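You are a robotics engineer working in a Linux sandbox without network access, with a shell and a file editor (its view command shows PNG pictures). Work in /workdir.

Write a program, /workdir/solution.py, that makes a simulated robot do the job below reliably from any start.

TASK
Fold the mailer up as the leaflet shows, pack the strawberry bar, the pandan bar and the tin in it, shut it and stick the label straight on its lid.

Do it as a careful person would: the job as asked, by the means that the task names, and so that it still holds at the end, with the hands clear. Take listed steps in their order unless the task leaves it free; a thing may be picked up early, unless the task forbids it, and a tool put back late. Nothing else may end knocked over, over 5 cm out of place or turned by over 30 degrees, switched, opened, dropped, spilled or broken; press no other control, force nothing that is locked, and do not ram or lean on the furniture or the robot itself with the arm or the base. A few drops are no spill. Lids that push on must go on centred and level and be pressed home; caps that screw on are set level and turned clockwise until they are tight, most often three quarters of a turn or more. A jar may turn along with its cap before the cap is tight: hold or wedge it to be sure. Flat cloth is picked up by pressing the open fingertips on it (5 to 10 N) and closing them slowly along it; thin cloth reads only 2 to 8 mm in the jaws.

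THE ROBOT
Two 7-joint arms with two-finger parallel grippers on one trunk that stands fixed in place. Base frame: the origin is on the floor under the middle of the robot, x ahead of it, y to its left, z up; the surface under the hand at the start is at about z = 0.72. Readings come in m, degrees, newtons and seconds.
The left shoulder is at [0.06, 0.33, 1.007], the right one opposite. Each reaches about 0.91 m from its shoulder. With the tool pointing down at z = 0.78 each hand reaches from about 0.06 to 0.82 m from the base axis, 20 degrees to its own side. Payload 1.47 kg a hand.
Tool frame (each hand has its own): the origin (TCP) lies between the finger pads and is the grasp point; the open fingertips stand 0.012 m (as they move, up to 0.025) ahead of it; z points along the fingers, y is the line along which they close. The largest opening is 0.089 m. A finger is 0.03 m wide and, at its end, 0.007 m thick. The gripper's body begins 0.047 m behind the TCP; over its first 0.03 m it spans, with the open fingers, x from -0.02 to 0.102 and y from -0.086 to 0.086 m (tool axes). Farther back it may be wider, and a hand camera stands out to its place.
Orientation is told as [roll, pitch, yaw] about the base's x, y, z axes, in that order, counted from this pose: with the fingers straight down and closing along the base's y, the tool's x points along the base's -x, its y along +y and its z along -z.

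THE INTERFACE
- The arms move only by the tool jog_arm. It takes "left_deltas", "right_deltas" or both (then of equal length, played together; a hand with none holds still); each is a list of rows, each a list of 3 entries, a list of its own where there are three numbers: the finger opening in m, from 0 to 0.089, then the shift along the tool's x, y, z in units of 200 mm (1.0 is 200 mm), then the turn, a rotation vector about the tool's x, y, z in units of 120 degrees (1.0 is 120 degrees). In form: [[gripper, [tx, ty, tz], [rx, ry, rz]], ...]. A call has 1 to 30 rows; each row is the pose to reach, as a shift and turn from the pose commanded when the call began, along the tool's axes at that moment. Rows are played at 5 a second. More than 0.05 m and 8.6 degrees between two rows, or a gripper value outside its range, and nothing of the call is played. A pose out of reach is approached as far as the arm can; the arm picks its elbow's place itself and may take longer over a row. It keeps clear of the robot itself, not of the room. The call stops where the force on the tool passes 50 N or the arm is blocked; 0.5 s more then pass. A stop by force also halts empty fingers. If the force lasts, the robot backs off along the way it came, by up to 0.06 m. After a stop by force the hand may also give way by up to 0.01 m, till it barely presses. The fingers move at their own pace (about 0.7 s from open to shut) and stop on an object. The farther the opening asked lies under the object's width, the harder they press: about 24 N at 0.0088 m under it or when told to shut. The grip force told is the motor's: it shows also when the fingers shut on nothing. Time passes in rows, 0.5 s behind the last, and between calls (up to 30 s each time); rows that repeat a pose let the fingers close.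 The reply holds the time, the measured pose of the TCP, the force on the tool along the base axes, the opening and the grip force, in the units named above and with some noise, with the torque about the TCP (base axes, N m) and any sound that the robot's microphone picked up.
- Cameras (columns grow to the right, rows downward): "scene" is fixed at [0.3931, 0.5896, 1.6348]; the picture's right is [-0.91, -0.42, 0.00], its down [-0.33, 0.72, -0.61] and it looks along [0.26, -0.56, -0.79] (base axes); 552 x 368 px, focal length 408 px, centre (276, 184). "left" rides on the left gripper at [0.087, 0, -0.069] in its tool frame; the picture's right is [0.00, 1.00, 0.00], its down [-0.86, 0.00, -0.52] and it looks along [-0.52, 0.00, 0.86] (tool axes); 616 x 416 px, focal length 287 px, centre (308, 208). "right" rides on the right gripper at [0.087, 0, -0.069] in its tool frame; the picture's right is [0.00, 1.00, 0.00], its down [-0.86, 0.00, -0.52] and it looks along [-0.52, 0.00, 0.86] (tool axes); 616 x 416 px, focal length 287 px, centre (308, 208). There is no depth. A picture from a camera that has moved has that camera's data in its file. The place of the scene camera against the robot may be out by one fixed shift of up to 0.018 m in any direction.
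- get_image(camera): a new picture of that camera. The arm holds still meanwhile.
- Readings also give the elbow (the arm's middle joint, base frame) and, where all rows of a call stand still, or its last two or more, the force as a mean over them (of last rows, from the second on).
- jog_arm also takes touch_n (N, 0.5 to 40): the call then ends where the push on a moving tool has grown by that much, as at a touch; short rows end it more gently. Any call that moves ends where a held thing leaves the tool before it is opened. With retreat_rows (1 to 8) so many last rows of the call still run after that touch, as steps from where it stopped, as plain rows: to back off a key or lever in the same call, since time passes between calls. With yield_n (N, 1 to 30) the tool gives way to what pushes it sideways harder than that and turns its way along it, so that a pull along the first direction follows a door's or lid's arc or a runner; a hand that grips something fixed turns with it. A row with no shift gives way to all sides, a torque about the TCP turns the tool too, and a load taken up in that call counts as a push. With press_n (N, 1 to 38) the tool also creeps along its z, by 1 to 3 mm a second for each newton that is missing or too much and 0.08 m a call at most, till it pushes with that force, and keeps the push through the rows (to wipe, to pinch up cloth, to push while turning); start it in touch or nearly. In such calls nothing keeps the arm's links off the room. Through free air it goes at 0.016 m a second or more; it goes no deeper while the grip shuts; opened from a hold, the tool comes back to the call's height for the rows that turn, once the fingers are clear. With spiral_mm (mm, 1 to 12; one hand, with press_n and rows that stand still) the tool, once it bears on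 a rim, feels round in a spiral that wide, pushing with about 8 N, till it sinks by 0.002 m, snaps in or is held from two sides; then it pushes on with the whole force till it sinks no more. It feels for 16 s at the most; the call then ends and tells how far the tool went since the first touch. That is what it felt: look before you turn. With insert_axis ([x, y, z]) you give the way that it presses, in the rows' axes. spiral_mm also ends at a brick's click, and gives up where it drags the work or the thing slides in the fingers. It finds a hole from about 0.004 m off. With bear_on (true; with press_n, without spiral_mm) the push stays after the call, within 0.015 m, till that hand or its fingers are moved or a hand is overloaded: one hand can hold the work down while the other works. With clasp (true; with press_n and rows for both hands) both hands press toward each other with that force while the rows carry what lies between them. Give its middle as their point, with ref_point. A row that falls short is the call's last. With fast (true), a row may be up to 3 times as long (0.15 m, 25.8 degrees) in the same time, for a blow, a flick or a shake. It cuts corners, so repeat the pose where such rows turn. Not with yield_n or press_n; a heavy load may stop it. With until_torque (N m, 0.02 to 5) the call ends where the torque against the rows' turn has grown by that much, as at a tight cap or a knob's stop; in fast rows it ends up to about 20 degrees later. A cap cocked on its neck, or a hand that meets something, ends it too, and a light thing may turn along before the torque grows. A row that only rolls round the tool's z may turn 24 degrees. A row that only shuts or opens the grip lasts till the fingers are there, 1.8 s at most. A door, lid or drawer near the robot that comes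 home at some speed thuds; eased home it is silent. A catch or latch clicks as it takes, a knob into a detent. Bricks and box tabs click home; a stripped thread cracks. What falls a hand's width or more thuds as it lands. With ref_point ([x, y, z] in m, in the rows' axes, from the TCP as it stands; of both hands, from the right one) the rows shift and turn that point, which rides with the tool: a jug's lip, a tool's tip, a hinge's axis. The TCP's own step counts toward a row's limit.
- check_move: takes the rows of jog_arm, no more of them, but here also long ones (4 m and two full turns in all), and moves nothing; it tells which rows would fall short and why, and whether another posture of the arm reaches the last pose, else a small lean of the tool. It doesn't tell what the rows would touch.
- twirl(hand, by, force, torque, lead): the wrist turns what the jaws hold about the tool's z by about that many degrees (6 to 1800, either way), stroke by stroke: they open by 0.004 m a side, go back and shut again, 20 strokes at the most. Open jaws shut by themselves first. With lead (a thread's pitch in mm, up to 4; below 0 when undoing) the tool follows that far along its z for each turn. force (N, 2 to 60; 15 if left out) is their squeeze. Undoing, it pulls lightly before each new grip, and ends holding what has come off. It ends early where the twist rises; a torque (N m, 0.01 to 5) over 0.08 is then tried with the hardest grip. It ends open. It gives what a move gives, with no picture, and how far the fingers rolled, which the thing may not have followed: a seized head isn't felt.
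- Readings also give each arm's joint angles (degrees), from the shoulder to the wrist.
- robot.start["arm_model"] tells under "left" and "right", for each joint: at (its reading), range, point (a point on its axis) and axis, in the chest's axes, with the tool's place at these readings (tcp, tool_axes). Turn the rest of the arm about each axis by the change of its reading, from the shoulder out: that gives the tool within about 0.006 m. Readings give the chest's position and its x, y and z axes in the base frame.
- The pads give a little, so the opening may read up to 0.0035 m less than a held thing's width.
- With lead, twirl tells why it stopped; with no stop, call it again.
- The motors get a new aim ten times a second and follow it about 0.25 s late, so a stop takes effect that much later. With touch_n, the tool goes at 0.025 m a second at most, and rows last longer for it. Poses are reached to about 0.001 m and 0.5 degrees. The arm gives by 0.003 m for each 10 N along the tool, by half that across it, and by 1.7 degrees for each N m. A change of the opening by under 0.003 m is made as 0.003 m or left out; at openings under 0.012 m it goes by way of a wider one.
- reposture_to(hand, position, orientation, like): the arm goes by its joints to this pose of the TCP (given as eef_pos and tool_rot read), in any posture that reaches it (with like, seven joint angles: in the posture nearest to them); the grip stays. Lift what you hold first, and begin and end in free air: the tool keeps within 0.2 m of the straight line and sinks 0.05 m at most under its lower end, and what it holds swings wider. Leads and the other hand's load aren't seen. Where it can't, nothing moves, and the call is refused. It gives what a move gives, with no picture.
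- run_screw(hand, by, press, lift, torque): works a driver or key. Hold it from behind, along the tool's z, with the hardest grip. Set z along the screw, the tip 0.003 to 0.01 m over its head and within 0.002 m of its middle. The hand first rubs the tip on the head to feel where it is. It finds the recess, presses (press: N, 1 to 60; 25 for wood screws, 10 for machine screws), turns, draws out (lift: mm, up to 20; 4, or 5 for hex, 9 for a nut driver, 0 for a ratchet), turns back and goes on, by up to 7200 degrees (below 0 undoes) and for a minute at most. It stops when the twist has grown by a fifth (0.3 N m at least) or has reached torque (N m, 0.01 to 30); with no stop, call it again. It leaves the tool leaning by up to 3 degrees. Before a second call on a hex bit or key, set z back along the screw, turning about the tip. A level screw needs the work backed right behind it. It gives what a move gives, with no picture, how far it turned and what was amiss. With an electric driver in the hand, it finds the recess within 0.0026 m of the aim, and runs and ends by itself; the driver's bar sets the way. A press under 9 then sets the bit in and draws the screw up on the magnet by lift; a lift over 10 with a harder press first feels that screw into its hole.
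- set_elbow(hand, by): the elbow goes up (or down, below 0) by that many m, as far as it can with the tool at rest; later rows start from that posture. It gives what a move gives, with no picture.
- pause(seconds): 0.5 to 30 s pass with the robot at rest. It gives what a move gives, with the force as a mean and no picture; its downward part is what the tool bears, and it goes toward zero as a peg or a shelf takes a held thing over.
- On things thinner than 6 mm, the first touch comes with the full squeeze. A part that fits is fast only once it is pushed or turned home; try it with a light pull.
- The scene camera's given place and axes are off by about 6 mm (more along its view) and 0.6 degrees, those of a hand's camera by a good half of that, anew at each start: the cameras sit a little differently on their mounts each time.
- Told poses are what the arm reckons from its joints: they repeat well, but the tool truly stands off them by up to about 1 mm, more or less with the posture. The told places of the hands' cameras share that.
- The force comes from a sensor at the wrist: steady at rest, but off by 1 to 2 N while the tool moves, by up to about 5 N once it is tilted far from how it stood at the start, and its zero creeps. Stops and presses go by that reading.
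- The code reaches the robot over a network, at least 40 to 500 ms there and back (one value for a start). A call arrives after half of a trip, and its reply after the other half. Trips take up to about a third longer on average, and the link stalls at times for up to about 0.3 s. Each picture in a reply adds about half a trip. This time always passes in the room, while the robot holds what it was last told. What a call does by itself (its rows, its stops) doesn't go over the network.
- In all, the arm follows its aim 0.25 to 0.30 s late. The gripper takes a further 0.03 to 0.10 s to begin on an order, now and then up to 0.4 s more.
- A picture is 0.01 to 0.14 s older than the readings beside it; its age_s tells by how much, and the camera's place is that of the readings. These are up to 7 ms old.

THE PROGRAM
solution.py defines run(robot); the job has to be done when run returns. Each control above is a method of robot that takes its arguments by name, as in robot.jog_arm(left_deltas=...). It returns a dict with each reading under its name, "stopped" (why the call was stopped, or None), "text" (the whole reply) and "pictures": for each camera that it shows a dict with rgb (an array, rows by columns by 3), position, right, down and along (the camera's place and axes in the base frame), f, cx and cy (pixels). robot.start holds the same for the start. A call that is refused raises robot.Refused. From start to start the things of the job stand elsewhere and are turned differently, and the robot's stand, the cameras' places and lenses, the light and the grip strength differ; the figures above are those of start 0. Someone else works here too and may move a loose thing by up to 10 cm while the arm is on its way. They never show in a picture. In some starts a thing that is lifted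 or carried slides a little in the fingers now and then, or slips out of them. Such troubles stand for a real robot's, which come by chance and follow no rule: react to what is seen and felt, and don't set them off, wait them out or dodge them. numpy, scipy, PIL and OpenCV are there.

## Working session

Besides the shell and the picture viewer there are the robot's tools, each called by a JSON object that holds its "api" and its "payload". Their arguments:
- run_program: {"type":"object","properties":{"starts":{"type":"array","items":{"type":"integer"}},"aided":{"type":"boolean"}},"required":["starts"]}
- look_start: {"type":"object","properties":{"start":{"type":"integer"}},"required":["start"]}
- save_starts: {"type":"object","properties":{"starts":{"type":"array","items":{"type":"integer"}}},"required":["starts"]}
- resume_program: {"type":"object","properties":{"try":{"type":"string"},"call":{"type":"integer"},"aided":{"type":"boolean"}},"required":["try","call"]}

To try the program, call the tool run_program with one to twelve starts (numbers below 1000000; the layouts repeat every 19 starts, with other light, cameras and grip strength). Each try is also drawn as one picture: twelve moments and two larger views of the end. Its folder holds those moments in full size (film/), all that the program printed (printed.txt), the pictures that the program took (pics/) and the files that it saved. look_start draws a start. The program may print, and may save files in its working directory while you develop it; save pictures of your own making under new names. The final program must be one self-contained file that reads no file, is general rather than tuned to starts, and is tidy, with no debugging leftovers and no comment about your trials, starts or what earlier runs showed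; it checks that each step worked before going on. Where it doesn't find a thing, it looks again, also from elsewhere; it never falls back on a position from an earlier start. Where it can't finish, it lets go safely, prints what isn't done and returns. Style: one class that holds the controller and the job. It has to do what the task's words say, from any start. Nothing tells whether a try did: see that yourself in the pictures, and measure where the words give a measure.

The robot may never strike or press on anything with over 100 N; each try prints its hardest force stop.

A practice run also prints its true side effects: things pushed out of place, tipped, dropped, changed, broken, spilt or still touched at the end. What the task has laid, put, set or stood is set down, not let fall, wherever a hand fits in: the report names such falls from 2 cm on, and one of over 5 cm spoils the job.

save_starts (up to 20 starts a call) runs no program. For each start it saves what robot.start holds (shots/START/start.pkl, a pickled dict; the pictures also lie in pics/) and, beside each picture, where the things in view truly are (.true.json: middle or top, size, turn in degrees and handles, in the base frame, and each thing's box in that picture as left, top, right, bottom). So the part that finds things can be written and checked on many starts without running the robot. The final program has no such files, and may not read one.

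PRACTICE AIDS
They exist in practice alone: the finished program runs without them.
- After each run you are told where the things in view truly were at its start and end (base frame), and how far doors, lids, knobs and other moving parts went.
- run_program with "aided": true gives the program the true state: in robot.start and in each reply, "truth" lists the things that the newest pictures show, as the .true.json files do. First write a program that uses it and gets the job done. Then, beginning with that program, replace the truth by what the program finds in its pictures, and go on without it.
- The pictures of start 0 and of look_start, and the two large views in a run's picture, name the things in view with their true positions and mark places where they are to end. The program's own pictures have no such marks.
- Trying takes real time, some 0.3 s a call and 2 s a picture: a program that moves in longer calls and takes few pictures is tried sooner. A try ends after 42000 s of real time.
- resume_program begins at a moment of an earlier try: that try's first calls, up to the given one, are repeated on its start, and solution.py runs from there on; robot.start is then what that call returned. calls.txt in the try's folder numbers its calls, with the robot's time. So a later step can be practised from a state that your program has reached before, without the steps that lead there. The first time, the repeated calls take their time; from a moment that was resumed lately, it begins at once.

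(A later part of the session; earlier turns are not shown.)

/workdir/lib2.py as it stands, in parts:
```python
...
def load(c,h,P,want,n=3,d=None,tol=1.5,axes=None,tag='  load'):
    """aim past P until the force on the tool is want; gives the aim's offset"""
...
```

```bash
cd /workdir; cat shape.py; cat fold.py
```

```text
# The blank in mm: x toward the lid, y to the left. Each panel: parent, hinge point, hinge axis, outline.
def blank_panels():
    def box(x0, x1, y0, y1):
        return [(x0, y0), (x1, y0), (x1, y1), (x0, y1)]

    panels = {
        'floor': (None, (0, 0), X, box(-56.4, 56.4, -93, 93)),
        'front': ('floor', (-56.4, 0), Y, box(-131, -56.4, -90, 90)),
        'back': ('floor', (56.4, 0), -Y, box(56.4, 131.7, -90, 90)),
        'lid': ('back', (131.7, 0), -Y, box(131.7, 241.5, -82, 82)),
        'tuck': ('lid', (241.5, 0), -Y, [(241.5, -77.5), (290, -77.5), (304, -71.5), (310, -57.5),
                                         (310, 57.5), (304, 71.5), (290, 77.5), (241.5, 77.5)])}
    ear = [(58.5, 89.8), (129, 89.8), (127.5, 117), (113.5, 142), (58.5, 142)]
    for side, sign in (('left ', 1), ('right ', -1)):
        for name, parent, hinge, outline in (
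                ('back ear', 'back', 89.8, ear),
                ('front ear', 'front', 89.8, [(-x, y) for x, y in ear]),
                ('outer', 'floor', 93, box(-57.5, 57.5, 93, 168.4)),
                ('top', side + 'outer', 168.4, box(-54, 54, 168.4, 175.2)),
                ('inner', side + 'top', 175.2, [(-53.5, 175.2), (53.5, 175.2), (50.5, 248.5), (-50.5, 248.5)]),
                ('wing', 'lid', 81.8, [(134.5, 81.8), (235, 81.8), (212, 147.5), (180, 147.5), (160, 130), (144, 108)])):
            panels[side + name] = parent, (0, sign * hinge), sign * X, [(x, sign * y) for x, y in outline]
    return panels


PANELS = blank_panels()

# Lifting by an edge: fold angle, push on the edge (N), fingertip past the edge, yaw, pitch, roll, opening.
BACK_LIFT = [(5, 6, 6, -28, 6, 14), (12, 5.5, 6, -27, 8, 16), (22, 5, 6, -26, 10, 18), (35, 4, 7, -23, 10, 20),
             (50, 2, 8, -17, 10, 20), (65, 0, 10, -10, 10, 20), (80, 0, 13, -3, 10, 20), (90, 0, 15, 0, 5, 20)]
FRONT_LIFT = [(12, 6.5, 6, -9, 5, 14, 89), (20, 6.5, 6, -8, 7, 14, 89), (30, 6, 6, -7, 10, 12, 89),
              (40, 5, 7, -5, 12, 10, 89), (48, 4, 8, -3, 14, 8, 76), (55, 3, 9, -2, 14, 8, 60),
              (62, 2, 10, 0, 14, 8, 44), (70, 0, 11, 0, 14, 8, 28)]
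SIDE_LIFT = [(5, 4.5, 6, -9, 5, 14, 89), (12, 4, 6, -9, 7, 14, 89), (22, 4, 6, -8, 10, 12, 89),
             (35, 3, 7, -6, 14, 10, 89), (50, 2, 8, -3, 18, 6, 75), (62, 0, 10, 0, 20, 3, 55),
             (74, 0, 12, 0, 20, 0, 35), (84, 0, 12, 0, 20, 0, 18)]
# Bending the back wall over: fold angle, radius, fingertip past that, y, lean toward x, lean toward y.
BACK_CREASE = [(26, 180, 14, 120, 12, 24), (28, 164, 14, 120, 12, 24), (42, 164, 14, 120, 12, 24),
               (56, 164, 14, 120, 12, 24), (70, 164, 14, 120, 10, 24), (84, 164, 14, 120, 10, 24),
               (98, 146, 0, 116, 8, 24), (112, 142, 0, 108, 6, 22), (124, 136, 0, 92, 4, 18),
               (128, 115, 0, 66, 4, 12), (126, 88, 0, 50, 4, 8), (124, 63, 0, 40, 4, 6), (160, 62, 0, 40, 4, 6)]
# Sweeping an ear: angle round its hinge, radius, height, camera, lean toward x, lean toward y.
EAR_SWEEP = {
    1: [(-68, 50, 14, 0, 12, 44), (-30, 46, 14, 0, 8, 44), (0, 45, 14, 0, 6, 44), (25, 45, 15, 0, 3, 44),
        (45, 45, 17, 3, 0, 45), (65, 45, 19, 6, -3, 46), (85, 44, 22, 10, -5, 46), (105, 44, 22, 14, -6, 46),
        (120, 44, 21, 17, -6, 46), (133, 44, 20, 20, -6, 46)],
    -1: [(-70, 54, 11, 0, -12, 28), (-30, 46, 11, 0, -10, 28), (0, 45, 11, 0, -9, 28), (25, 45, 13, 4, -6, 28),
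         (45, 45, 16, 10, -3, 30), (65, 45, 19, 18, 0, 32), (85, 44, 22, 26, 0, 34), (105, 44, 22, 32, 0, 36),
         (120, 44, 21, 36, 0, 38), (133, 44, 20, 38, 0, 40)]}


def panel_frames(folds):
    """Each panel's rotation and shift from the flat blank, for the given fold angles."""
    frames = {None: (np.eye(3), np.zeros(3))}
    for name, (parent, hinge, axis, _) in PANELS.items():
        rot, shift = frames[parent]
        fold, pivot = turn(axis, folds.get(name, 0)), np.array([*hinge, 1.5])
        frames[name] = rot @ fold, shift + rot @ (pivot - fold @ pivot)
    return frames


def panel_point(folds, name, point):
    rot, shift = panel_frames(folds)[name]
    return rot @ point + shift


def hook_axes(outward, aside, yaw, pitch, roll):
    """Fingers closing along a compass angle, the wrist leaning outward by pitch and aside by roll."""
    return turn(Z, outward - aside * yaw) @ turn(Y, pitch) @ turn(X, -aside * roll) @ tool(90)


def on_hinge(hinge, outward, aside, along, angle, radius, depth, yaw, pitch, roll, opening=OPEN):
    """The outer finger's trailing corner against the underside of a panel turned by angle about its hinge."""
    point = (compass(outward) * (hinge + radius * cos(angle) + 1.5 * sin(angle)) + compass(outward + 90) * along
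             + Z * (1.5 + radius * sin(angle) - 1.5 * cos(angle)))
    return pose(point, hook_axes(outward, aside, yaw, pitch, roll), opening, (14 * aside, opening / 2, -depth))


def on_wing(angle, radius, depth, yaw, pitch, roll, along=121):
    return on_hinge(56.4, 0, 1, along, angle, radius, depth, yaw, pitch, roll)


def on_front(*how):
    return flipped(on_hinge(56.4, 180, -1, -58, *how))


# Things to pack: width in the jaws, height, the hand's lean, the grip's place along it, its x in the box.
ITEMS = {'tin': (52, 25, -18, 0, 24), 'strawberry bar': (42, 18, -3, -20, 2), 'pandan bar': (42, 18, -3, -20, 2)}

# Sweeping a lid wing: fold angle, the hand's lean toward x and toward y.
WING_SWEEP = [(-22, 18, 25), (0, 18, 27), (30, 15, 35), (60, 5, 42), (90, -15, 40), (120, -32, 25), (140, -40, 12),
              (156, -42, 3)]


def against(point, normal, axes):
    """Closed fingertips set against a face, over a point of it."""
    return pose(point + normal * (np.abs(normal @ axes) @ [15.5, 6.5, 0]), axes)


def on_lid(lid, name, reach, y=0., tuck=0., height=0.):
    """A point of the lid's or the tuck flap's outer face, reach from its hinge, with the box folded up."""
    return panel_point({'back': 90, 'lid': lid, 'tuck': tuck}, name, (PANELS[name][1][0] + reach, y, height))


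LABEL_Y = -10.


def on_label(opening, roll=0.):
    """The lower finger under the label's near left corner, bent up; the label lies about the origin."""
    bend, tip = turn(Y, 40), turn(X, roll)
    point = [-15.3, 16.7, 0.5] + tip @ bend @ [-15, 18, 0]
    return pose(point, tip @ bend @ turn(Z, -12) @ tool(90, -90), opening, (0, -opening / 2, 0))

    # ---- folding

    def scoop(self, edge, outward, aside, flip, pin, push):
        """Get the outer finger's pad behind a panel's edge while the far hand pins the floor at pin.

        One corner of the pad is pressed to the edge and rolled up with it, then the other corner is swung
        in lower down. Gives the edge's offset from where it was expected.
        """
        hand, out, lift = self.near, compass(outward), 28 * sin(14) + 0.5

        def corner(gap, height, *tilt):
            p = pose([*edge, height] + gap * out, hook_axes(outward, aside, *tilt), OPEN, (-14 * aside, OPEN / 2, 0))
            return flipped(p) if flip else p

        self.move(self.far, up(pin, 8), other=[corner(7, 10, 6, 2.5, 0)], step=45)
        down = self.touch(hand, corner(7, -6, 6, 2.5, 0), force=2, step=2)
        height = down[0][2] - corner(7, 0, 6, 2.5, 0)[0][2]
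        self.hold_down(self.far, pin, 33)
        contact, give = corner(0, height, 6, 2.5, 0), self.compliance(hand)
        aim = 2 * out - give @ (3 * Z + 2 * out)
        for _ in range(12):
            self.move(hand, shifted(contact, aim), step=3, settle=1)
            force = self.force(hand)
            missing = push + force[2] - force @ out
            if missing < 1 and force[2] > 1.5:
                break
            aim = aim - give @ (np.clip(missing, -2, 3) * (force[2] > 1.5) * out + np.clip(3 - force[2], -1, 2) * Z)
        self.S(f'rise {self.actual(hand)[0][2] - contact[0][2]:.1f} n={_}')
        offset = (self.actual(hand)[0] - contact[0]) @ out * out + height * Z
        self.S(f'edge {offset.round(1)}')
        by = offset - self.compliance(hand) @ (push * out)
        self.move(hand, shifted(corner(0, lift, 6, 3, 14), by), step=5, angle=4)
        self.move(hand, shifted(corner(0, lift, 0, 3.5, 14), by), shifted(corner(4, lift, -9, 5, 14), by), step=5, angle=3)
        self.S('scooped')
        return offset

    def pressed(self, path, steps, offset, outward, slant=0.):
        """A lifting path aimed into the edge, so that the pad keeps its friction hold."""
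        give, out = self.compliance(self.near), compass(outward)
        result = []
        for p, (angle, push, *_) in zip(path, steps):
            along = cos(slant) * (cos(angle) * out + sin(angle) * Z) + sin(slant) * compass(outward + 90)
            result.append(shifted(p, (offset @ along - offset[2] * along[2]) * along + offset[2] * Z - push * give @ along))
        return result

    def raise_back(self):
        near, far = self.near, self.far
        path = [flipped(on_wing(angle, 164.8, *rest)) for angle, _, *rest in BACK_LIFT]
        first = flipped(pose([237, 97, 0], hook_axes(19.3, 1, 6, 2.5, 0), OPEN, (-14, OPEN / 2, 0)))
        pin = pose([-25, -40, 7], tool(-90, -5, -18))
        self.approach(near, [first, path[0], path[-1]])
        self.approach(far, [pin])
        offset = self.scoop((230.4, 95), 19.3, 1, True, pin, 6.5)
        lift = self.pressed(path, BACK_LIFT, offset, 0, 19.3)
        self.move(near, lift[0], step=6, angle=4)
        self.move(near, *lift[1:3], step=10)
        self.move(near, *lift[3:], step=18)
        self.S('back up')
        self.move(near, *path[-2:2:-1], shifted(path[3], [16, 0, -4]), shifted(path[3], [20, 0, 100]), step=25)
        self.let_up(far)

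    def crease_back(self):
        near, far = self.near, self.far

        def behind(angle, radius, depth, along, *lean):
            point = [56.4 + radius * cos(angle) + 1.5 * sin(angle), along, 1.5 + radius * sin(angle) - 1.5 * cos(angle)]
            return pose(point, tool(0, *lean), 0, (-15, 0, -depth))

        path = [behind(*step) for step in BACK_CREASE]
        pin = pose([0, -205, 5], tool(0, 0, -15))
        self.approach(near, [path[0], path[5], path[8], path[-1]])
        self.approach(far, [pin])
        self.move(far, up(pin, 8), other=[up(path[0], 70)], step=45)
        self.hold_down(far, pin, 32)
        self.move(near, *path[:9], step=20)
        self.S('wing')
        self.move(near, *path[9:12], step=12)
        self.S('wall')
        self.overbend(lambda angle: behind(angle, 62, 0, 40, 4, 6), 135)
        free = behind(84, 150, 0, 118, 10, 24)
        self.move(near, *path[11:5:-1], free, shifted(free, [15, 70, 40]), step=20)
        self.let_up(far); self.pic('scene'); self.S('rest')

    def overbend(self, at, start):
        """Press a wall far over and give the crease time to set."""
        self.move(self.near, at(start), at(146), at(155), step=6, settle=10)
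        self.S('155')
        self.move(self.near, at(161), step=3, settle=10)
        self.S('161')
        self.move(self.near, at(166), step=3, settle=18)
        self.S('166')
        self.move(self.near, at(150), at(start), step=8)

    def raise_front(self):
        near, far = self.near, self.far
        path = [on_front(angle, 74.6, *rest) for angle, _, *rest in FRONT_LIFT]
        first = flipped(pose([-138, 30, 0], hook_axes(180, -1, 6, 2.5, 0), OPEN, (14, OPEN / 2, 0)))
        pin = pose([12, -15, 9], tool(-90, 0, -22))
        over = [on_front(angle, 63, 0, 0, 14, 8, 22) for angle in (80, 90)]
        self.approach(near, [first, path[1], path[-1], over[-1]])
        self.approach(far, [pin])
        offset = self.scoop((-131, 30), 180, -1, True, pin, 6.5)
        lift = self.pressed(path, FRONT_LIFT, offset, 180)
        self.move(near, *lift[:3], step=8)
        self.move(near, *lift[3:], *over, step=7)
        self.S('front up')
        rest = [on_front(angle, 76, 12, 0, 14, 8, 22) for angle in (68, 54, 36)]
        self.move(near, over[0], *rest, shifted(rest[-1], [-14, 0, 0]), shifted(rest[-1], [-16, 0, 60]), step=12)
        self.let_up(far)

    def crease_front(self):
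        near, far = self.near, self.far

        def behind(angle, radius, depth):
            point = [-56.4 - radius * cos(angle) - 1.5 * sin(angle), -40, 1.5 + radius * sin(angle) - 1.5 * cos(angle)]
            return pose(point, tool(75, -14, 10), 0, (10, 7, -depth))

        hook = [behind(32, 86, 12)] + [behind(angle, 75, 12) for angle in (36, 50, 64)]
        over = [behind(angle, 63, 0) for angle in (78, 92, 105, 118, 130, 158)]
        pin = pose([-15, -205, 5], tool(0, 0, -18))
        self.approach(near, [hook[0], over[1], over[-1]])
        self.approach(far, [pin])
        self.move(far, up(pin, 8), other=[up(hook[0], 30)], step=45)
        self.hold_down(far, pin, 32)
        self.move(near, *hook, *over[:5], step=12)
        self.S('130')
        self.overbend(lambda angle: behind(angle, 63, 0), 135)
        self.move(near, *over[-2::-1], behind(60, 80, 12), behind(66, 170, 12), step=15)
        self.let_up(far)
        self.stand_back()

    def fold_ear(self, end):
        """Sweep the ear of the back (end 1) or front (end -1) wall round, pushing low down by its foot."""
        path = [pose([end * (56.4 + 0.1 * z - radius * sin(angle)), 89.8 + radius * cos(angle), z], tool(*lean))
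                for angle, radius, z, *lean in EAR_SWEEP[end]]
        start = shifted(path[0], [0, 45, 20])
        self.approach(self.near, [start, *path[::3]])
        self.move(self.near, up(start, 60), start, path[0], step=45)
        self.move(self.near, *path[1:], step=9, settle=3)
        self.move(self.near, *path[-2:3:-1], shifted(path[4], [0, 50, 40]), step=15)
        self.S('ear rest')

    def pin_floor(self):
        pin = pose([-18, -12, 6], tool(180, 0, -11))
        entry = shifted(pin, [-24, 0, 90])
        self.approach(self.far, [entry, pin])
        self.move(self.far, entry, up(pin, 70), up(pin, 30), step=30)
        return pin

    def leave_floor(self):
        self.let_up(self.far, 25)
        here = self.aimed(self.far)
        self.move(self.far, shifted(here, [0, -15, 55]), shifted(here, [-20, -60, 90]), shifted(here, [-20, -130, 130]))

    def fold_side(self):
        near, far = self.near, self.far
        path = [on_hinge(93, 90, -1, -14, angle, 155.2, *rest) for angle, _, *rest in SIDE_LIFT]
        first = pose([-14, 255, 0], hook_axes(90, -1, 6, 2.5, 0), OPEN, (14, OPEN / 2, 0))

        def rolled(roll, reach, pitch, opening, finger):
            point = panel_point({'left outer': 90, 'left top': roll / 2, 'left inner': roll / 2}, 'left inner',
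                                (-12, 175.2 + reach, 0))
            return pose(point, tool(180, 0, pitch), opening, (0, finger * opening / 2, 0))

        over = [rolled(roll, 62, pitch, 18, 1) for roll, pitch in ((5, 20), (20, 24), (35, 28), (52, 28), (65, 24), (78, 20))]
        self.approach(near, [first, path[1], path[-1], over[-1]])
        offset = self.scoop((-14, 248.5), 90, -1, False, self.pin_floor(), 4.5)
        lift = self.pressed(path, SIDE_LIFT, offset, 90)
        self.move(near, lift[0], step=6, angle=4)
        self.move(near, *lift[1:3], step=10)
        self.S('side 22')
        self.move(near, *lift[3:], step=12)
        self.S('side up')
        self.move(near, *over[:4], step=8)
        self.S('roll 52')
        self.leave_floor()
        self.move(near, *over[4:], step=8)
        self.S('roll 78')
        self.move(near, rolled(88, 60, 20, 18, 1), *(rolled(88, 58, 20, g, 1) for g in (12, 6, 0)), step=5)
        self.move(near, rolled(90, 55, -10, 0, -1), step=5)
        self.S('swap')
        self.move(near, *(rolled(92, 54, -10, g, -1) for g in range(8, 81, 8)), step=6)
        self.S('open')
        self.move(near, rolled(95, 54, 12, 80, -1), step=6, angle=4)
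        self.S('astride')
        steps = []
        for roll in range(102, 167, 8):
            pitch, reach = np.interp(roll, (95, 140, 166), (12, 5, 0)), np.interp(roll, (95, 140), (54, 66))
            inset = 95.5 - rolled(roll, reach, 0, 0, 0)[0][1]
            steps.append(rolled(roll, reach, pitch, inset / cos(pitch), -1))
        self.move(near, *steps[:6], step=6)
        self.S('roll 142')
        self.move(near, *steps[6:], step=6)
        self.S('roll 166')
        low = pose([-12, 89.6, 12], tool(180), 6)
        self.move(near, opened(shifted(low, [0, -3, 0]), 14), opened(low, 0), step=3, settle=4)
        self.S('squeeze')
        self.move(near, low, settle=2)
        self.S('eased')
        low = up(low, -4)
        for force in (20, 30, 42):
            self.bear(near, low, force * Z, within=4, along=np.outer(Z, Z))
            self.S(f'pushed {self.actual(near)[0][2] - 25:.1f}')
        self.move(near, self.aimed(near), settle=10)
        self.S('held')
        self.move(near, up(low, 2), step=4)
        self.move(near, opened(up(low, 2), 24), settle=1)
        self.S('open')
        self.move(near, opened(up(low, 20), 60), opened(up(low, 95), 70))

    def press_home(self, top):
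        near = self.near
        self.move(near, up(top, 24), settle=2)
        self.move(near, up(top, 6))
        top = self.touch(near, up(top, -6))
        self.bear(near, top, 24 * Z, within=4)
        self.bear(near, top, 38 * Z, within=4)
        self.move(near, self.aimed(near), settle=8)
        self.S('pressed')
        self.move(near, top, step=4)
        self.move(near, up(top, 10), shifted(top, [-15, 0, 40]))
        self.S('free')

    def carry(self, hand, place):
        """Take the box by its front wall and slide it to (x, y, yaw)."""
        grip = pose([-56.4, 0, 48], tool(90), 0)
        start = self.origin, self.axes
        self.set_frame(place, self.side)
        end = self.to_base(grip)
        self.origin, self.axes = start
        end = self.to_frame(end)
        self.approach(hand, [grip, end])
        self.move(hand, opened(up(grip, 50), 44), opened(grip, 44), step=30)
        self.move(hand, grip, settle=1)
        self.S('gripped', hand)
        self.move(hand, up(grip, 1), up(end, 1), end, step=10, angle=3)
        self.move(hand, opened(end, 30), opened(up(end, 60), 30))
        self.set_frame(place, self.side)
        self.S('moved', hand)

    def stand_back(self):
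        """Both hands up, out to their sides and into a known posture."""
        for hand in HANDS:
            self.park(hand)
```

```bash
cd /workdir; cat pack.py; cat dev.py; cat st.py
```

```text
    # ---- packing

    def take(self, hand, place, item):
        """Pick a thing up from (x, y, z, yaw); gives its foot's pose in the tool's axes."""
        width, _, lean, ahead, _ = ITEMS[item]
        grips = [pose(place[:3] + compass(yaw) * ahead + Z * (4 + 15 * sin(-lean)), turn(Z, yaw) @ tool(180, lean), width)
                 for yaw in (place[3], place[3] + 180)]
        grip = max(grips, key=lambda p: self.posture(hand, [up(p, 200), p])[0])
        self.approach(hand, [grip])
        self.move(hand, opened(up(grip, 60), width + 24), step=45)
        self.move(hand, opened(grip, width + 24), step=15)
        for g in (width + 4, width - 3):
            self.move(hand, opened(grip, g), settle=3)
        self.S('grip', hand)
        self.move(hand, opened(up(grip, 30), width - 3), step=10, carrying=True, settle=3)
        self.S('lifted', hand)

    def put(self, hand, item, y, pushed):
        width, height, lean, ahead, x = ITEMS[item]
        axes = tool(180, lean)
        down = pose([x + ahead, y, 3 + 4 + 15 * sin(-lean)], axes, width)
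        held = lambda p: opened(p, self.aim[hand][2])
        entry = shifted(down, [-30, 0, 130])
        self.approach(hand, [held(entry), held(down)])
        self.move(hand, held(entry), held(up(down, 80)), step=30, carrying=True)
        self.move(hand, held(up(down, 6)), step=15, carrying=True)
        self.S('low', hand)
        at = self.touch(hand, held(up(down, -5)), force=5, step=2) or down
        self.S(f'down {at[0][2] - down[0][2]:.1f}', hand)
        self.move(hand, opened(up(at, 0.5), width + 5), settle=2)
        above = up(down, height + 2)
        self.move(hand, opened(above, width + 5), step=12)
        if pushed is not None:
            way = np.sign(pushed - y)
            finger = lambda at, z: pose([x, at - way * (width / 2 + 7.5), z], tool(180, min(lean, -10), -0.3 * (at - y)))
            self.move(hand, opened(above, 0), finger(y - 5 * way, height + 14), settle=2)
            self.move(hand, finger(y - 5 * way, 10), finger(pushed, 10), step=8, settle=1)
            self.S('pushed', hand)
            self.move(hand, finger(pushed - 4 * way, 10), finger(pushed - 4 * way, 40), step=12)
        here = self.aimed(hand)
        self.move(hand, up(here, 50), shifted(here, [-40, 0, 110]))

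    # ---- shutting

    def fold_wing(self, peak):
        near, far = self.near, self.far

        def sweep(angle):
            lean = [np.interp(angle, *np.array(WING_SWEEP).T[[0, i]]) for i in (1, 2)]
            point = panel_point({'back': 90, 'left wing': angle}, 'left wing', (198, 134, 0))
            return against(point, compass(angle), tool(90, *lean))

        path = [sweep(angle) for angle in np.r_[-22:peak - 10:15, peak]]
        start = shifted(path[0], [0, 25, 60])
        grip = pose(on_lid(0, 'tuck', 22, -35, 0, 1.5), tool(-90, 0, -25))
        self.approach(near, [start, *path[::4], path[-1]])
        self.approach(far, [grip])
        self.move(far, opened(up(grip, 70), 60), opened(grip, 60), step=25)
        self.move(far, grip, settle=2)
        self.S('held', far)
        self.move(near, start, path[0], step=30)
        self.move(near, *path[1:5], step=10)
        self.S('38')
        self.move(near, *path[5:-1], step=10)
        self.S('140')
        self.move(near, path[-1], step=5, settle=25)
        self.S('peak')
        self.move(near, *path[-2:4:-1], shifted(path[5], [0, 50, 50]), step=15)
        self.S('rest')

    def let_go_tuck(self):
        here = opened(self.aimed(self.far), 50)
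        self.move(self.far, here, settle=1)
        self.move(self.far, shifted(here, -75 * here[1][:, 2]))

    def steady_box(self):
        """The near hand bears on its side wall, clear of the wing's way."""
        pin = pose([0, 101.5, 74.5], tool(90, 0, 28))
        self.approach(self.near, [pin])
        self.move(self.near, shifted(pin, [0, 30, 60]), up(pin, 8), step=45)
        self.hold_down(self.near, pin, 24)

    def crease_tuck(self):
        far = self.far
        bend = [pose(on_lid(0, 'tuck', 44, -56, tuck, 1.5), turn(Y, -tuck) @ tool(-90, 0, -80)) for tuck in range(0, 97, 12)]
        start = opened(shifted(bend[0], [0, -60, 10]), 56)
        self.steady_box()
        self.approach(far, [start, *bend[::4]])
        self.move(far, start, opened(bend[0], 56), step=25)
        self.move(far, bend[0], settle=2)
        self.S('pinched', far)
        self.move(far, *bend[1:], step=12, settle=15)
        self.S('tuck 96', far)
        self.move(far, *bend[-2:4:-1], step=12)
        self.let_go_tuck()
        self.pic('scene')
        self.S('tuck rest', far)

    def astride(self, lid, tuck, reach, tilt, opening=None):
        """The front finger's tip on the tuck flap and, unless an opening is given, the other's on the lid."""
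        axes = tool(-90, -tilt)
        front = on_lid(lid, 'tuck', reach, -10, tuck)
        if opening is None:
            normal = np.array([cos(lid), 0, sin(lid)])
            opening = (on_lid(lid, 'lid', 0) - front) @ normal / cos(lid - tilt)
        thick = np.interp(lid + tuck - tilt, (80, 100), (6.5, 0))
        return pose(front, axes, opening, (0, opening / 2 + thick, 0))

    def tuck_in(self):
        near, far = self.near, self.far
        bend = [self.astride(0, tuck, np.interp(tuck, (57, 112), (50, 44)), 0, 80) for tuck in (30, *range(46, 113, 11))]
        swing = [self.astride(lid, 114, 42, 0.45 * lid) for lid in range(0, 63, 6)]
        self.approach(far, [bend[0], bend[-1], swing[-1]])
        self.move(far, up(bend[0], 30), bend[0], step=30)
        self.move(far, *bend[1:5], step=6)
        self.S('79', far)
        self.move(far, *bend[5:], step=6)
        self.S('112', far)
        self.move(far, *(self.astride(0, 113, 43, 0, g) for g in (70, 60, 50)), swing[0], step=6)
        self.S('astride', far)
        self.move(far, *swing[1:4], step=8)
        self.S('18', far)
        self.move(far, *swing[4:7], step=8)
        self.S('36', far)
        self.pic('scene')
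        self.move(far, *swing[7:], step=8)
        self.S('60', far)
        self.pic('scene')

        def pressing(lid, opening):
            return pose(on_lid(lid, 'lid', 74, -10), tool(-90, np.interp(lid, (60, 90), (-27, -8))), opening, (0, -opening / 2, 0))

        self.move(far, pressing(65, 52), pressing(69, 60), pressing(73, 68), step=4)
        self.S('73', far)
        self.move(far, pressing(80, 72), pressing(86, 72), step=4)
        self.S('86', far)
        self.move(far, pressing(90, 72), step=2, settle=10)
        self.S('90', far)
        self.move(far, up(pressing(90, 72), 30), shifted(pressing(90, 72), [0, -80, 120]))
        self.pic('scene'); self.S('free', far)

    def press_lid(self):
        top = pose([-40, -10, 78.3], tool(-90))
        self.move(self.far, up(top, 30), up(top, 8), step=30, settle=2)
        for d in (0, -3, -6, -9):
            ok = Job.move(self, self.far, up(top, d), step=2, settle=2, touch_n=12)
            self.S(f'press {d} z {self.actual(self.far)[0][2] - 24.4:.1f}', self.far)
            if not ok:
                break
        self.move(self.far, up(top, 40))
        self.let_up(self.near)
        self.stand_back()

    # ---- label

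    def peel_label(self, height):
        """Scoop up the label's free left corner, pinch it and peel the rest off the feeder."""
        hand = 'left'
        at = lambda *how, **more: up(on_label(*how, **more), height)
        under = shifted(at(30), [-17, 0, -17])
        self.approach(hand, [under, at(0), at(0, roll=25)])
        self.move(hand, shifted(under, [-25, 0, 70]), shifted(under, [-20, 0, 0]), step=40)
        self.move(hand, under, shifted(at(30), [-11, 0, -6]), at(30), step=6)
        self.move(hand, at(20), at(10), at(0), settle=2)
        self.S('pinched', hand); self.pic('left'); rep(self,'pinch',0)
        self.move(hand, at(0, roll=25), up(at(0, roll=25), 6), step=4, angle=5, carrying=True, settle=1)
        rep(self,'rolled',0)
        self.move(hand, shifted(at(0, roll=25), [-10, 5, 40]), shifted(at(0, roll=10), [-30, 0, 130]), step=15, carrying=True, settle=3)
        rep(self,'up',0); self.pic('left'); self.pic('scene')

    def lay_label(self):
        hand = 'left'
        at = lambda *how, **more: shifted(on_label(*how, **more), [0, LABEL_Y, 77.5])
        over = shifted(at(0, roll=10), [22, -22, 90])
        self.move(hand, up(over, 40), over, step=30, angle=5, carrying=True, settle=3)
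        rep(self,'over',0); self.pic('scene')
        self.move(hand, shifted(at(0, roll=10), [20, -20, 50]), shifted(at(0, roll=10), [6, -6, 12]), up(at(0), 1), step=8, carrying=True, settle=2)
        rep(self,'laid',0); self.pic('scene'); self.pic('left')
        self.move(hand, *(up(at(g), 1) for g in (10, 20, 30)), settle=2)
        rep(self,'open',0)
        self.move(hand, shifted(at(30), [-14, 0, 6]), shifted(at(30), [-30, 0, 10]), step=5)
        rep(self,'away',0); self.pic('left')
        self.move(hand, shifted(at(30), [-60, 30, 100]))
        self.pic('scene')

import pickle
np.set_printoptions(suppress=True)
SHORT=lambda n:n[7:].replace(' wall','').replace('left ','L').replace('right ','R').replace(' ','').replace('backear','be').replace('frontear','fe').replace('lidwing','w').replace('outer','o').replace('inner','i').replace('flap','')
class Dev(Job):
    def call(s,name,**kw):
        o=getattr(s.robot,name)(**kw); s.n+=1
        if o.get('truth'):
            s.new=set()
            for t in o['truth']: s.T[t['name']]=t; s.new.add(t['name'])
        if 'left_eef_pos' in o: s.reply=o
        s.log.append({k:v for k,v in o.items() if k!='pictures'}); s.log[-1].update(n=s.n,name=name)
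        if name!='get_image':
            x=[l for l in o['text'].split('\n') if l and not l.startswith(('left_','right_','chest','time_s','stops so')) and 'joints allow' not in l]
            x=[l for l in x if not('touch_n' in kw and 'as was asked' in l) and not(name=='reposture_to' and 'went by' in l)]
            if x and name!='check_move': print(f'  !{s.n}',' / '.join(x)[:200])
        return o
    def approach(s,h,path,*a,**k):
        e=Job.approach(s,h,path,*a,**k)
        if e<15: print('  ease',h,round(e),np.round(s.reply[h+'_joint angles']).astype(int))
        return e
    def true_place(s):
        m=s.T['mailer']; return (1000*m['centre'][0],1000*m['centre'][1],(m['yaw']+180)%180-90)
    def move(s,*a,**k):
        ok=Job.move(s,*a,**k)
        if not ok and 'touch_n' not in k: s.S('STOP',a[0]); s.pic('scene'); raise Setback('move stopped')
        return ok
    def S(s,tag,h=None):
        h=h or s.near; f=lambda v,n=1:' '.join(f'{x:.{n}f}' for x in v); m=s.T['mailer']
        c=s.axes.T@(1000*np.array(m['centre'])-s.origin)
        ang={SHORT(n):s.T[n]['now'] for n in sorted(s.new) if 'now' in s.T[n]}
        ch=' '.join(f'{k}={v:.0f}' for k,v in ang.items() if abs(v-s.shown.get(k,0))>0.9); s.shown.update({k:v for k,v in ang.items() if abs(v-s.shown.get(k,0))>0.9})
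        print(f"{tag}: F {f(s.force(h))} g {s.opening(h):.0f}/{s.reply[h+'_finger_force']:.0f} | {ch} |",*([f(c,0),m['yaw'],m['tilt'] or ''] if 'mailer' in s.new and (np.abs(c[:2]).max()>1.6 or m['tilt']) else []))
    def pic(s,cam): return s.call('get_image',camera=cam)['pictures'][cam]
def run(robot):
    c=Dev.__new__(Dev)
    if RESUME:
        c.__dict__.update(pickle.load(open(f'/workdir/runs/{RESUME}/state_{STAGES[0].split(":")[0]}.pkl','rb'))); c.robot=robot; c.reply=robot.start; c.log=[]
    else:
        c.n=0; c.log=[]; c.shown={}; c.T={t['name']:t for t in robot.start.get('truth') or []}; c.new=set(c.T); c.__init__(robot)
    try:
        for name in STAGES:
            a=name.split(':')
            pickle.dump({k:v for k,v in c.__dict__.items() if k not in('robot','reply','log')},open(f'state_{a[0]}.pkl','wb')); print(f'== {a[0]} @{c.n} t={c.reply["time_s"]:.0f}')
            if a[-1]=='stop' or globals()['st_'+a[0]](c) is False: break
    except Setback as e: print('SETBACK',e)
    finally: pickle.dump(c.log,open('log.pkl','wb'))

def at(c,side): c.set_frame(c.true_place(),side)
def st_back(c): at(c,1); c.raise_back()
def st_back2(c): at(c,1); c.stand_back(); c.crease_back()
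def st_front(c): at(c,-1); c.raise_front()
def st_front2(c): at(c,-1); c.crease_front(); c.pic('scene'); c.S('walls')
def st_ears(c):
    at(c,-1); pin=c.pin_floor(); c.move(c.far,up(pin,8),step=45); c.hold_down(c.far,pin,22)
    c.fold_ear(1); c.fold_ear(-1); c.leave_floor(); c.stand_back(); c.pic('scene'); c.S('ears')
def st_side(c):
    at(c,-1); c.stand_back(); c.fold_side(); c.stand_back(); c.pic('scene'); c.S('side')
def st_move(c):
    at(c,1); c.stand_back(); x,y,_=c.true_place(); c.carry('left',(x,-60,8)); c.stand_back()
def st_ears2(c):
    at(c,1); pin=c.pin_floor(); c.move(c.far,up(pin,8),step=45); c.hold_down(c.far,pin,22)
    c.fold_ear(1); c.fold_ear(-1); c.leave_floor(); c.stand_back(); c.pic('scene'); c.S('ears')
def st_side2(c):
    at(c,1); c.stand_back(); c.fold_side(); c.stand_back(); c.pic('scene'); c.S('side')
def rel(c,n):
    t=c.T[n]; m=c.true_place(); p=turn(Z,-m[2])@(1000*np.array(t['centre'])-[m[0],m[1],720]); return f"{n[:3]} {p.round(0)} {(t['yaw']-m[2]+90)%180-90:.0f} t{t['tilt']}"
def item(c,n,y,to):
    t=c.T[n]; c.set_frame((0,0,0)); c.take('right',(1000*t['centre'][0],1000*t['centre'][1],1000*t['foot_top_z'][0]-720,(t['yaw']+90)%180-90),n)
    at(c,1); c.put('right',n,y,to); c.pic('right'); c.S(rel(c,n),'right')
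def st_tin(c): item(c,'tin',-8,-52)
def st_bar1(c): item(c,'strawberry bar',11,51)
def st_bar2(c): item(c,'pandan bar',-1,None); print(*[rel(c,n) for n in ITEMS],sep='; '); c.stand_back()
def st_wing1(c): at(c,1); c.fold_wing(156); c.let_go_tuck(); c.stand_back(); c.pic('scene'); c.S('wing')
def st_wing2(c): at(c,-1); c.fold_wing(156)
def st_tuck(c): c.let_go_tuck(); at(c,-1); c.crease_tuck()
def st_lid(c): c.tuck_in()
def st_press(c): c.press_lid(); c.pic('scene'); c.S('shut')
def lab(c):
    t=c.T['label']; c.set_frame((1000*t['centre'][0],1000*t['centre'][1],(t['yaw']+180)%180-90))
def rep(c,tag,f0):
    t=c.T['label']; L=c.to_frame((1000*np.array(t['centre']),np.eye(3),0))[0]; fd=c.T.get('label feeder')
    a=c.actual('left')
    print(tag,'F',(c.force('left')-f0).round(1),'T',np.round(c.axes.T@c.reply['left_wrist_torque'],2),'g',round(c.opening('left'),1),'L',L.round(0),t['yaw'],t['tilt'],t['foot_top_z'],fd and fd['centre'])
    return np.linalg.norm(c.force('left')-f0)
def st_peel(c):
    lab(c); c.peel_label(76)
def st_lay(c):
    at(c,1); c.lay_label()
```

```bash
cd /workdir; ls runs | tail -5; ls runs/062*/ runs/062*/pics | head -60; cat runs/062*/printed.txt; python3 - <<P
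import pickle,glob
L=pickle.load(open(glob.glob('runs/062*/log.pkl')[0],'rb'))
for o in L[-1:]:
    for t in o['truth']: print(t)
P
```

```text
060_start5
061_start2
061_start5
061_start9
062_start8
runs/062_start8/:
calls.txt
film
film.png
log.pkl
pics
printed.txt
solution.py
state_lay.pkl
state_next.pkl
state_peel.pkl

runs/062_start8/pics:
445_scene.json
445_scene.png
450_left.json
450_left.png
453_left.json
453_left.png
454_scene.json
454_scene.png
456_scene.json
456_scene.png
458_scene.json
458_scene.png
459_left.json
459_left.png
462_left.json
462_left.png
464_scene.json
464_scene.png
== peel @379 t=733
  ease left 11 [  8 -36 -15 155  36  14  46]
pinched: F -4.0 4.4 3.1 g 0/24 |  |
pinch F [-4.   4.4  3.1] T [-0.22  0.17 -0.46] g 0.4 L [ 1. -1. 85.] -88.0 0 [0.795, 0.816] [0.586, 0.343, 0.757]
rolled F [0.5 1.2 0.1] T [-0.17  0.12 -0.15] g 0.4 L [ 4. -0. 94.] -87.0 9 [0.795, 0.833] [0.586, 0.343, 0.757]
up F [0.9 2.  0.1] T [-0.21  0.09 -0.21] g 0.4 L [-36.   3. 186.] -93.0 54 [0.86, 0.951] [0.586, 0.343, 0.757]
== lay @388 t=747
over F [1.  1.4 0.4] T [-0.15  0.14 -0.14] g 0.4 L [ 13. -29. 147.] -87.0 54 [0.822, 0.913] [0.586, 0.343, 0.757]
laid F [1.2 1.8 0.1] T [-0.18  0.13 -0.2 ] g 0.4 L [  5. -12.  87.] -81.0 3 [0.796, 0.819] [0.586, 0.343, 0.757]
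open F [1.1 1.8 0.2] T [-0.17  0.13 -0.2 ] g 30.4 L [  4. -12.  87.] -82.0 1 [0.794, 0.819] [0.586, 0.343, 0.757]
away F [1.8 1.5 0. ] T [-0.16  0.12 -0.19] g 30.4 L [-20.  -6.  94.] -81.0 39 [0.794, 0.833] [0.586, 0.343, 0.757]
== next @398 t=761
{'name': 'mailer', 'centre': [0.396, -0.052, 0.721], 'size': [0.186, 0.113, 0.003], 'yaw': -82.0, 'tilt': 0, 'foot_top_z': [0.72, 0.723]}
{'name': 'pandan bar', 'centre': [0.551, -0.271, 0.735], 'size': [0.099, 0.042, 0.018], 'yaw': -138.0, 'tilt': 0, 'foot_top_z': [0.726, 0.744]}
{'name': 'label', 'centre': [0.4, -0.064, 0.796], 'size': [0.1, 0.092, 0.0], 'yaw': -82.0, 'tilt': 1, 'foot_top_z': [0.794, 0.799]}
{'name': 'mailer left wall top', 'centre': [0.384, 0.037, 0.796], 'moves': 'turns', 'axis': [0.99, 0.13, 0.0], 'pivot': [0.383, 0.041, 0.797], 'now': 93.7, 'shut_open': [90.0, 0.0]}
{'name': 'mailer lid', 'centre': [0.396, -0.052, 0.794], 'moves': 'turns', 'axis': [0.13, -0.99, 0.0], 'pivot': [0.451, -0.045, 0.796], 'now': 91.3, 'shut_open': [90.0, 0.0]}
{'name': 'mailer front wall', 'centre': [0.34, -0.06, 0.759], 'moves': 'turns', 'axis': [-0.13, 0.99, 0.0], 'pivot': [0.34, -0.06, 0.721], 'now': 89.4, 'shut_open': [90.0, 0.0]}
{'name': 'mailer tuck flap', 'centre': [0.343, -0.059, 0.758], 'handles': [[0.343, -0.059, 0.732]], 'moves': 'turns', 'axis': [0.13, -0.99, 0.0], 'pivot': [0.342, -0.059, 0.792], 'now': 88.4, 'shut_open': [90.0, 0.0]}
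{'name': 'mailer left front ear', 'centre': [0.353, 0.033, 0.758], 'handles': [[0.372, 0.036, 0.754]], 'moves': 'turns', 'axis': [0.01, 0.0, -1.0], 'pivot': [0.327, 0.029, 0.76], 'now': 89.5, 'shut_open': [90.0, 0.0]}
{'name': 'mailer left lid wing', 'centre': [0.387, 0.029, 0.766], 'handles': [[0.378, 0.028, 0.736]], 'moves': 'turns', 'axis': [-0.99, -0.13, -0.04], 'pivot': [0.387, 0.03, 0.794], 'now': 90.4, 'shut_open': [90.0, 0.0]}
{'name': 'mailer left inner wall', 'centre': [0.384, 0.034, 0.759], 'handles': [[0.384, 0.033, 0.73]], 'moves': 'turns', 'axis': [0.99, 0.13, 0.0], 'pivot': [0.384, 0.034, 0.796], 'now': 85.7, 'shut_open': [90.0, 0.0]}
{'name': 'mailer left outer wall', 'centre': [0.383, 0.041, 0.759], 'moves': 'turns', 'axis': [0.99, 0.13, 0.0], 'pivot': [0.383, 0.04, 0.721], 'now': 89.7, 'shut_open': [90.0, 0.0]}
{'name': 'mailer right wall top', 'centre': [0.408, -0.141, 0.797], 'moves': 'turns', 'axis': [-0.99, -0.13, 0.0], 'pivot': [0.409, -0.145, 0.797], 'now': 88.8, 'shut_open': [90.0, 0.0]}
{'name': 'mailer back wall', 'centre': [0.451, -0.045, 0.759], 'moves': 'turns', 'axis': [0.13, -0.99, 0.0], 'pivot': [0.452, -0.044, 0.721], 'now': 90.9, 'shut_open': [90.0, 0.0]}
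{'name': 'mailer right lid wing', 'centre': [0.409, -0.133, 0.766], 'handles': [[0.4, -0.135, 0.736]], 'moves': 'turns', 'axis': [0.99, 0.13, 0.04], 'pivot': [0.409, -0.133, 0.794], 'now': 89.2, 'shut_open': [90.0, 0.0]}
{'name': 'mailer right inner wall', 'centre': [0.408, -0.138, 0.76], 'handles': [[0.407, -0.137, 0.73]], 'moves': 'turns', 'axis': [-0.99, -0.13, 0.0], 'pivot': [0.408, -0.138, 0.797], 'now': 90.6, 'shut_open': [90.0, 0.0]}
{'name': 'mailer right outer wall', 'centre': [0.408, -0.145, 0.759], 'moves': 'turns', 'axis': [-0.99, -0.13, 0.0], 'pivot': [0.408, -0.144, 0.721], 'now': 89.6, 'shut_open': [90.0, 0.0]}
```

```bash
cd /workdir; cat vis.py up.py lg.py; cat model.py m2.py
```

```text
import json,numpy as np,cv2
from PIL import Image
def load(f):
    d=json.load(open(f[:-4]+'.json')); d={k:(np.array(v) if isinstance(v,list) else v) for k,v in d.items()}
    d['rgb']=np.array(Image.open(f).convert('RGB')); return d
def proj(p,X):
    D=np.asarray(X,float)-p['position']; z=D@p['along']
    return np.stack([p['cx']+p['f']*(D@p['right'])/z,p['cy']+p['f']*(D@p['down'])/z],-1)
def rect(p,o,ex,ey,us,vs):
    U,V=np.meshgrid(us,vs); X=np.array(o)+U[...,None]*np.array(ex)+V[...,None]*np.array(ey)
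    q=proj(p,X).astype(np.float32)-0.5
    return cv2.remap(p['rgb'],q[...,0],q[...,1],cv2.INTER_CUBIC)
def grid(im,us,vs,step=0.01):
    im=im.copy(); ov=im.copy()
    for ax,a in enumerate((us,vs)):
        for t in np.arange(np.ceil(min(a)/step),np.floor(max(a)/step)+1):
            i=int(np.argmin(abs(a-t*step))); col=(255,255,0) if t%5==0 else (0,255,255)
            if ax==0:
                cv2.line(ov,(i,0),(i,im.shape[0]),col,1)
                if t%5==0: cv2.putText(im,str(int(round(t*step*1000))),(i+2,12),0,0.45,(255,0,0),1);cv2.putText(ov,str(int(round(t*step*1000))),(i+2,12),0,0.45,(255,0,0),1)
            else:
                cv2.line(ov,(0,i),(im.shape[1],i),col,1)
                if t%5==0: cv2.putText(im,str(int(round(t*step*1000))),(2,i-2),0,0.45,(255,0,0),1);cv2.putText(ov,str(int(round(t*step*1000))),(2,i-2),0,0.45,(255,0,0),1)
    return cv2.addWeighted(im,0.75,ov,0.25,0)
import sys
from PIL import Image
# usage: up.py out scale cols rot files...
out=sys.argv[1]; sc=float(sys.argv[2]); cols=int(sys.argv[3]); rot=int(sys.argv[4]); fs=sys.argv[5:]
from PIL import ImageDraw
ims=[Image.open(f).convert('RGB').rotate(rot,expand=True) for f in fs]
ims=[i.resize((int(i.width*sc),int(i.height*sc)),Image.LANCZOS) for i in ims]
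w=max(i.width for i in ims); h=max(i.height for i in ims)
W=Image.new('RGB',(w*min(cols,len(ims)),h*((len(ims)+cols-1)//cols)))
for j,i in enumerate(ims):
    ImageDraw.Draw(i).text((3,3),fs[j].split('/')[-1],fill=(255,255,0))
    W.paste(i,(w*(j%cols),h*(j//cols)))
W.save(out)
import pickle,sys,numpy as np,glob
np.set_printoptions(suppress=True,linewidth=200)
L=pickle.load(open(glob.glob(f'/workdir/runs/{sys.argv[1]}*/log.pkl')[0],'rb'))
for o in L:
    if int(sys.argv[2])<=o['n']<int(sys.argv[3]) and 'left_eef_pos' in o:
        print(o['n'],o['name'][:4],*[f"{h[0]} {np.round(np.array(o[h+'_eef_pos'])*1000,1)} {o[h+'_tool_rot']} g{o[h+'_grip_width']*1000:.1f} F{o[h+'_contact_force']} T{o[h+'_wrist_torque']} q{np.round(o[h+'_joint angles']).astype(int)}" for h in (sys.argv[4:] or ('left','right'))])
exec(open('/workdir/lib2.py').read())
import json,glob
def _mir(p): return [(x,-y) for x,y in p]
def _rect(x0,x1,y0,y1): return [(x0,y0),(x1,y0),(x1,y1),(x0,y1)]
PAN={'floor':(None,None,None,_rect(-56.4,56.4,-93,93)),
 'front':('floor',(-56.4,0),(0,1,0),_rect(-131,-56.4,-90,90)),
 'back':('floor',(56.4,0),(0,-1,0),_rect(56.4,131.7,-90,90)),
 'lid':('back',(131.7,0),(0,-1,0),_rect(131.7,241.5,-82,82)),
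 'tuck':('lid',(241.5,0),(0,-1,0),[(241.5,-77.5),(290,-77.5),(304,-71.5),(310,-57.5),(310,57.5),(304,71.5),(290,77.5),(241.5,77.5)])}
for S,s in (('L',1),('R',-1)):
    m=(lambda p:p) if s>0 else _mir; ax=(s,0,0)
    ear=[(58.5,89.8),(129,89.8),(127.5,117),(113.5,142),(58.5,142)]
    PAN[S+'be']=('back',(0,s*89.8),ax,m(ear)); PAN[S+'fe']=('front',(0,s*89.8),ax,m([(-x,y) for x,y in ear]))
    PAN[S+'o']=('floor',(0,s*93),ax,m(_rect(-57.5,57.5,93,168.4)))
    PAN[S+'t']=(S+'o',(0,s*168.4),ax,m(_rect(-54,54,168.4,175.2)))
    PAN[S+'i']=(S+'t',(0,s*175.2),ax,m([(-53.5,175.2),(53.5,175.2),(50.5,248.5),(-50.5,248.5)]))
    PAN[S+'w']=('lid',(0,s*81.8),ax,m([(134.5,81.8),(235,81.8),(212,147.5),(180,147.5),(160,130),(144,108)]))
def frames(A):
    T={}
    for n,(par,h,ax,poly) in PAN.items():
        if par is None: T[n]=(np.eye(3),np.zeros(3)); continue
        R,t=T[par]; Q=rot(ax,A.get(n,0)); c=np.array([*h,1.5]); T[n]=(R@Q,t+R@(c-Q@c))
    return T
def at(A,n,x,y,z=1.5):
    R,t=frames(A)[n]; return R@[x,y,z]+t
def poly_sd(poly,X):
    P=np.array(poly,float); E=np.roll(P,-1,0)-P; D=X[:,None,:]-P
    t=np.clip((D*E).sum(2)/(E*E).sum(1),0,1); d=np.linalg.norm(D-t[...,None]*E,axis=2).min(1)
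    cr=E[:,0]*D[...,1]-E[:,1]*D[...,0]; ins=(cr>0).all(1)|(cr<0).all(1)
    return np.where(ins,-d,d)
def hand_boxes(g):
    z=tipz(g); B={}
    for s in (1,-1):
        k='+' if s>0 else '-'; y=lambda a,b:sorted((s*a,s*b))
        B['tip'+k]=((-15.5,15.5),y(g/2,g/2+6.5),(z-11,z)); B['fin'+k]=((-16,16),y(g/2,g/2+12),(z-42,z-11))
        B['lnk'+k]=((-19,19),y(g/2+4,g/2+27),(z-56,z-38)); B['knu'+k]=((-19,19),y(max(0,g/2-12),50+g*.41),(min(z-76,-55),z-54))
    B['palm']=((-28,28),(-51,51),(-70,-47)); B['body']=((-38,38),(-51,51),(-150,-70))
    B['box']=((-60,-35),(-18,18),(-125,-85)); B['cam']=((72,112),(-20,20),(-103,-68)); B['stalk']=((38,85),(-6,6),(-140,-100))
    B['flange']=((-42,42),(-42,42),(-215,-150))
    return {k:np.array(v,float) for k,v in B.items()}
def box_pts(b,step):
    ax=[np.linspace(lo,hi,max(2,int(np.ceil((hi-lo)/step))+1)) for lo,hi in b]
    G=np.stack(np.meshgrid(*ax,indexing='ij'),-1).reshape(-1,3)
    return G[((G==b[:,0])|(G==b[:,1])).any(1)]
_hp={}
def hand_pts(g):
    g=round(g)
    if g not in _hp:
        L=[(k,box_pts(b,5 if k[:3] in('tip','fin') else 10)) for k,b in hand_boxes(g).items()]
        _hp[g]=(np.vstack([p for _,p in L]),np.array(sum([[k]*len(p) for k,p in L],[])))
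    return _hp[g]
def box_sd(b,X):
    q=np.maximum(b[:,0]-X,X-b[:,1]); return np.linalg.norm(np.maximum(q,0),axis=1)+np.minimum(q.max(1),0)
def hand_sd(P,X,skip=()):
    Y=(X-P[0])@P[1]; best=(1e9,'')
    for k,b in hand_boxes(P[2]).items():
        if k[:3] not in skip: best=min(best,(box_sd(b,Y).min(),k))
    return best
_pp={}
def pan_pts(n):
    if n not in _pp:
        P=np.array(PAN[n][3],float); G=np.stack(np.meshgrid(np.arange(P[:,0].min(),P[:,0].max(),6),np.arange(P[:,1].min(),P[:,1].max(),6)),-1).reshape(-1,2)
        G=G[poly_sd(P,G)<0]; E=[np.linspace(a,b,int(np.linalg.norm(b-a)/3)+2) for a,b in zip(P,np.roll(P,-1,0))]
        G=np.vstack([G]+E); _pp[n]=np.c_[G,np.full(len(G),1.5)]
    return _pp[n]
def clear(P,A,other=None,contact=(),lim=8):
    """list of (clearance,what) below lim"""
    out=[]; T=frames(A); H,names=hand_pts(P[2]); X=H@P[1].T+P[0]
    for n,(R,t) in T.items():
        d,k=hand_sd(P,pan_pts(n)@R.T+t,('tip','fin') if n in contact else ())
        if d-1.5<lim and not(n not in contact and k[:3]=='tip' and abs(R[2,2])>.999 and t[2]<1 and d>-1): out.append((round(d-1.5),k+'/'+n))
    m=np.array([k[:3] not in('tip','fin') for k in names]); i=np.argmin(np.where(m,X[:,2],1e9))
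    if X[i,2]<lim+3: out.append((round(X[i,2]),names[i]+'/table'))
    if other is not None:
        d,k=hand_sd(other,X)
        if d<lim+15: out.append((round(d),'other '+k))
    return sorted(out)
def layouts():
    L={}
    for i in range(19):
        T={}
        for f in glob.glob(f'/workdir/shots/{i}/pics/*.true.json'):
            for t in json.load(open(f))['things']: T[t['name']]=t
        L[i]=T
    return L
def draw(items,views=((-60,25),(0,0),(-90,0),(0,90)),sc=0.9,size=(400,330),ctr=(0,0,80)):
    """items: (angles, [hand poses]); one row of views each"""
    rows=[]
    for A,Hs,*tag in items:
        F=[]
        for n,(R,t) in frames(A).items(): F.append((np.c_[np.array(PAN[n][3]),np.full(len(PAN[n][3]),1.5)]@R.T+t,(190,150,100)))
        for j,P in enumerate(Hs):
            for k,b in hand_boxes(P[2]).items():
                for a in range(3):
                    for e in (0,1):
                        u,v=[i for i in range(3) if i!=a]; q=np.zeros((4,3)); q[:,a]=b[a,e]; q[:,u]=b[u,[0,1,1,0]]; q[:,v]=b[v,[0,0,1,1]]
                        F.append((q@P[1].T+P[0],(90,90,90) if k in('cam','stalk') else [(120,160,230),(230,130,130)][j]))
        ims=[]
        for az,el in views:
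            V=np.array([[0,-1,0],[0,0,-1],[1,0,0]])@rot('y',-el)@rot('z',-az); im=np.full((size[1],size[0],3),255,np.uint8); zb=np.full(im.shape[:2],1e9)
            yy,xx=np.mgrid[:size[1],:size[0]]
            for q,col in F:
                c=(q-ctr)@V.T*sc+[size[0]/2,size[1]/2,0]; n=np.cross(c[1]-c[0],c[2]-c[0]); n/=np.linalg.norm(n)+1e-9
                m=np.zeros(zb.shape,np.uint8); cv2.fillPoly(m,[np.round(c[:,:2]).astype(np.int32)],1); cv2.polylines(m,[np.round(c[:,:2]).astype(np.int32)],True,2)
                z=np.clip(c[0,2]-((xx-c[0,0])*n[0]+(yy-c[0,1])*n[1])/(n[2] if abs(n[2])>1e-3 else 1e-3),c[:,2].min(),c[:,2].max())-(m==2)*1.5
                w=(m>0)&(z<zb); zb[w]=z[w]; im[w&(m==1)]=np.array(col)*(0.65+0.35*abs(n[2])); im[w&(m==2)]=40
            if tag: cv2.putText(im,str(tag[0]),(3,14),0,0.5,(0,0,0),1)
            ims.append(im)
        rows.append(np.hstack(ims))
    from PIL import Image; Image.fromarray(np.vstack(rows)).save('/workdir/v/a.png')
exec(open('/workdir/model.py').read())
_p=pose
exec(open('/workdir/core.py').read())
class FakeRobot:
    def __init__(s,i): s.start=pickle.load(open(f'/workdir/shots/{i}/start.pkl','rb'))
J=Job(FakeRobot(8))
def pushed(P,A,n,lo,hi,step=2):
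    """least angle of panel n, from lo on, that is free of the hand"""
    for a in np.arange(lo,hi,step):
        R,t=frames({**A,n:a})[n]; d,k=hand_sd(P,pan_pts(n)@R.T+t)
        if d>=1.5: return a
    return hi
def contact(P,A,n):
    R,t=frames(A)[n]; Q=pan_pts(n); Yy=((Q@R.T+t)-P[0])@P[1]
    D=np.array([box_sd(b,Yy) for b in hand_boxes(P[2]).values()]); k,i=np.unravel_index(D.argmin(),D.shape)
    return list(hand_boxes(0))[k],Q[i,:2].round().astype(int).tolist()
def lowest(P):
    H,n=hand_pts(P[2]); return (H@P[1].T+P[0])[:,2].min()
```

```bash
cd /workdir; python3 up.py v/a.png 1.0 2 0 runs/062_start8/pics/{458_scene,459_left,462_left,464_scene}.png; cat runs/062_start8/pics/464_scene.json | head -c 600
```

```text
{"position": [0.2354, 0.8487, 1.3936], "right": [-0.9093, -0.4161, 0.0], "down": [-0.2317, 0.5064, -0.8306], "along": [0.3456, -0.7553, -0.5569], "f": 475.2, "cx": 276.0, "cy": 184.0, "age_s": 0.111}
```

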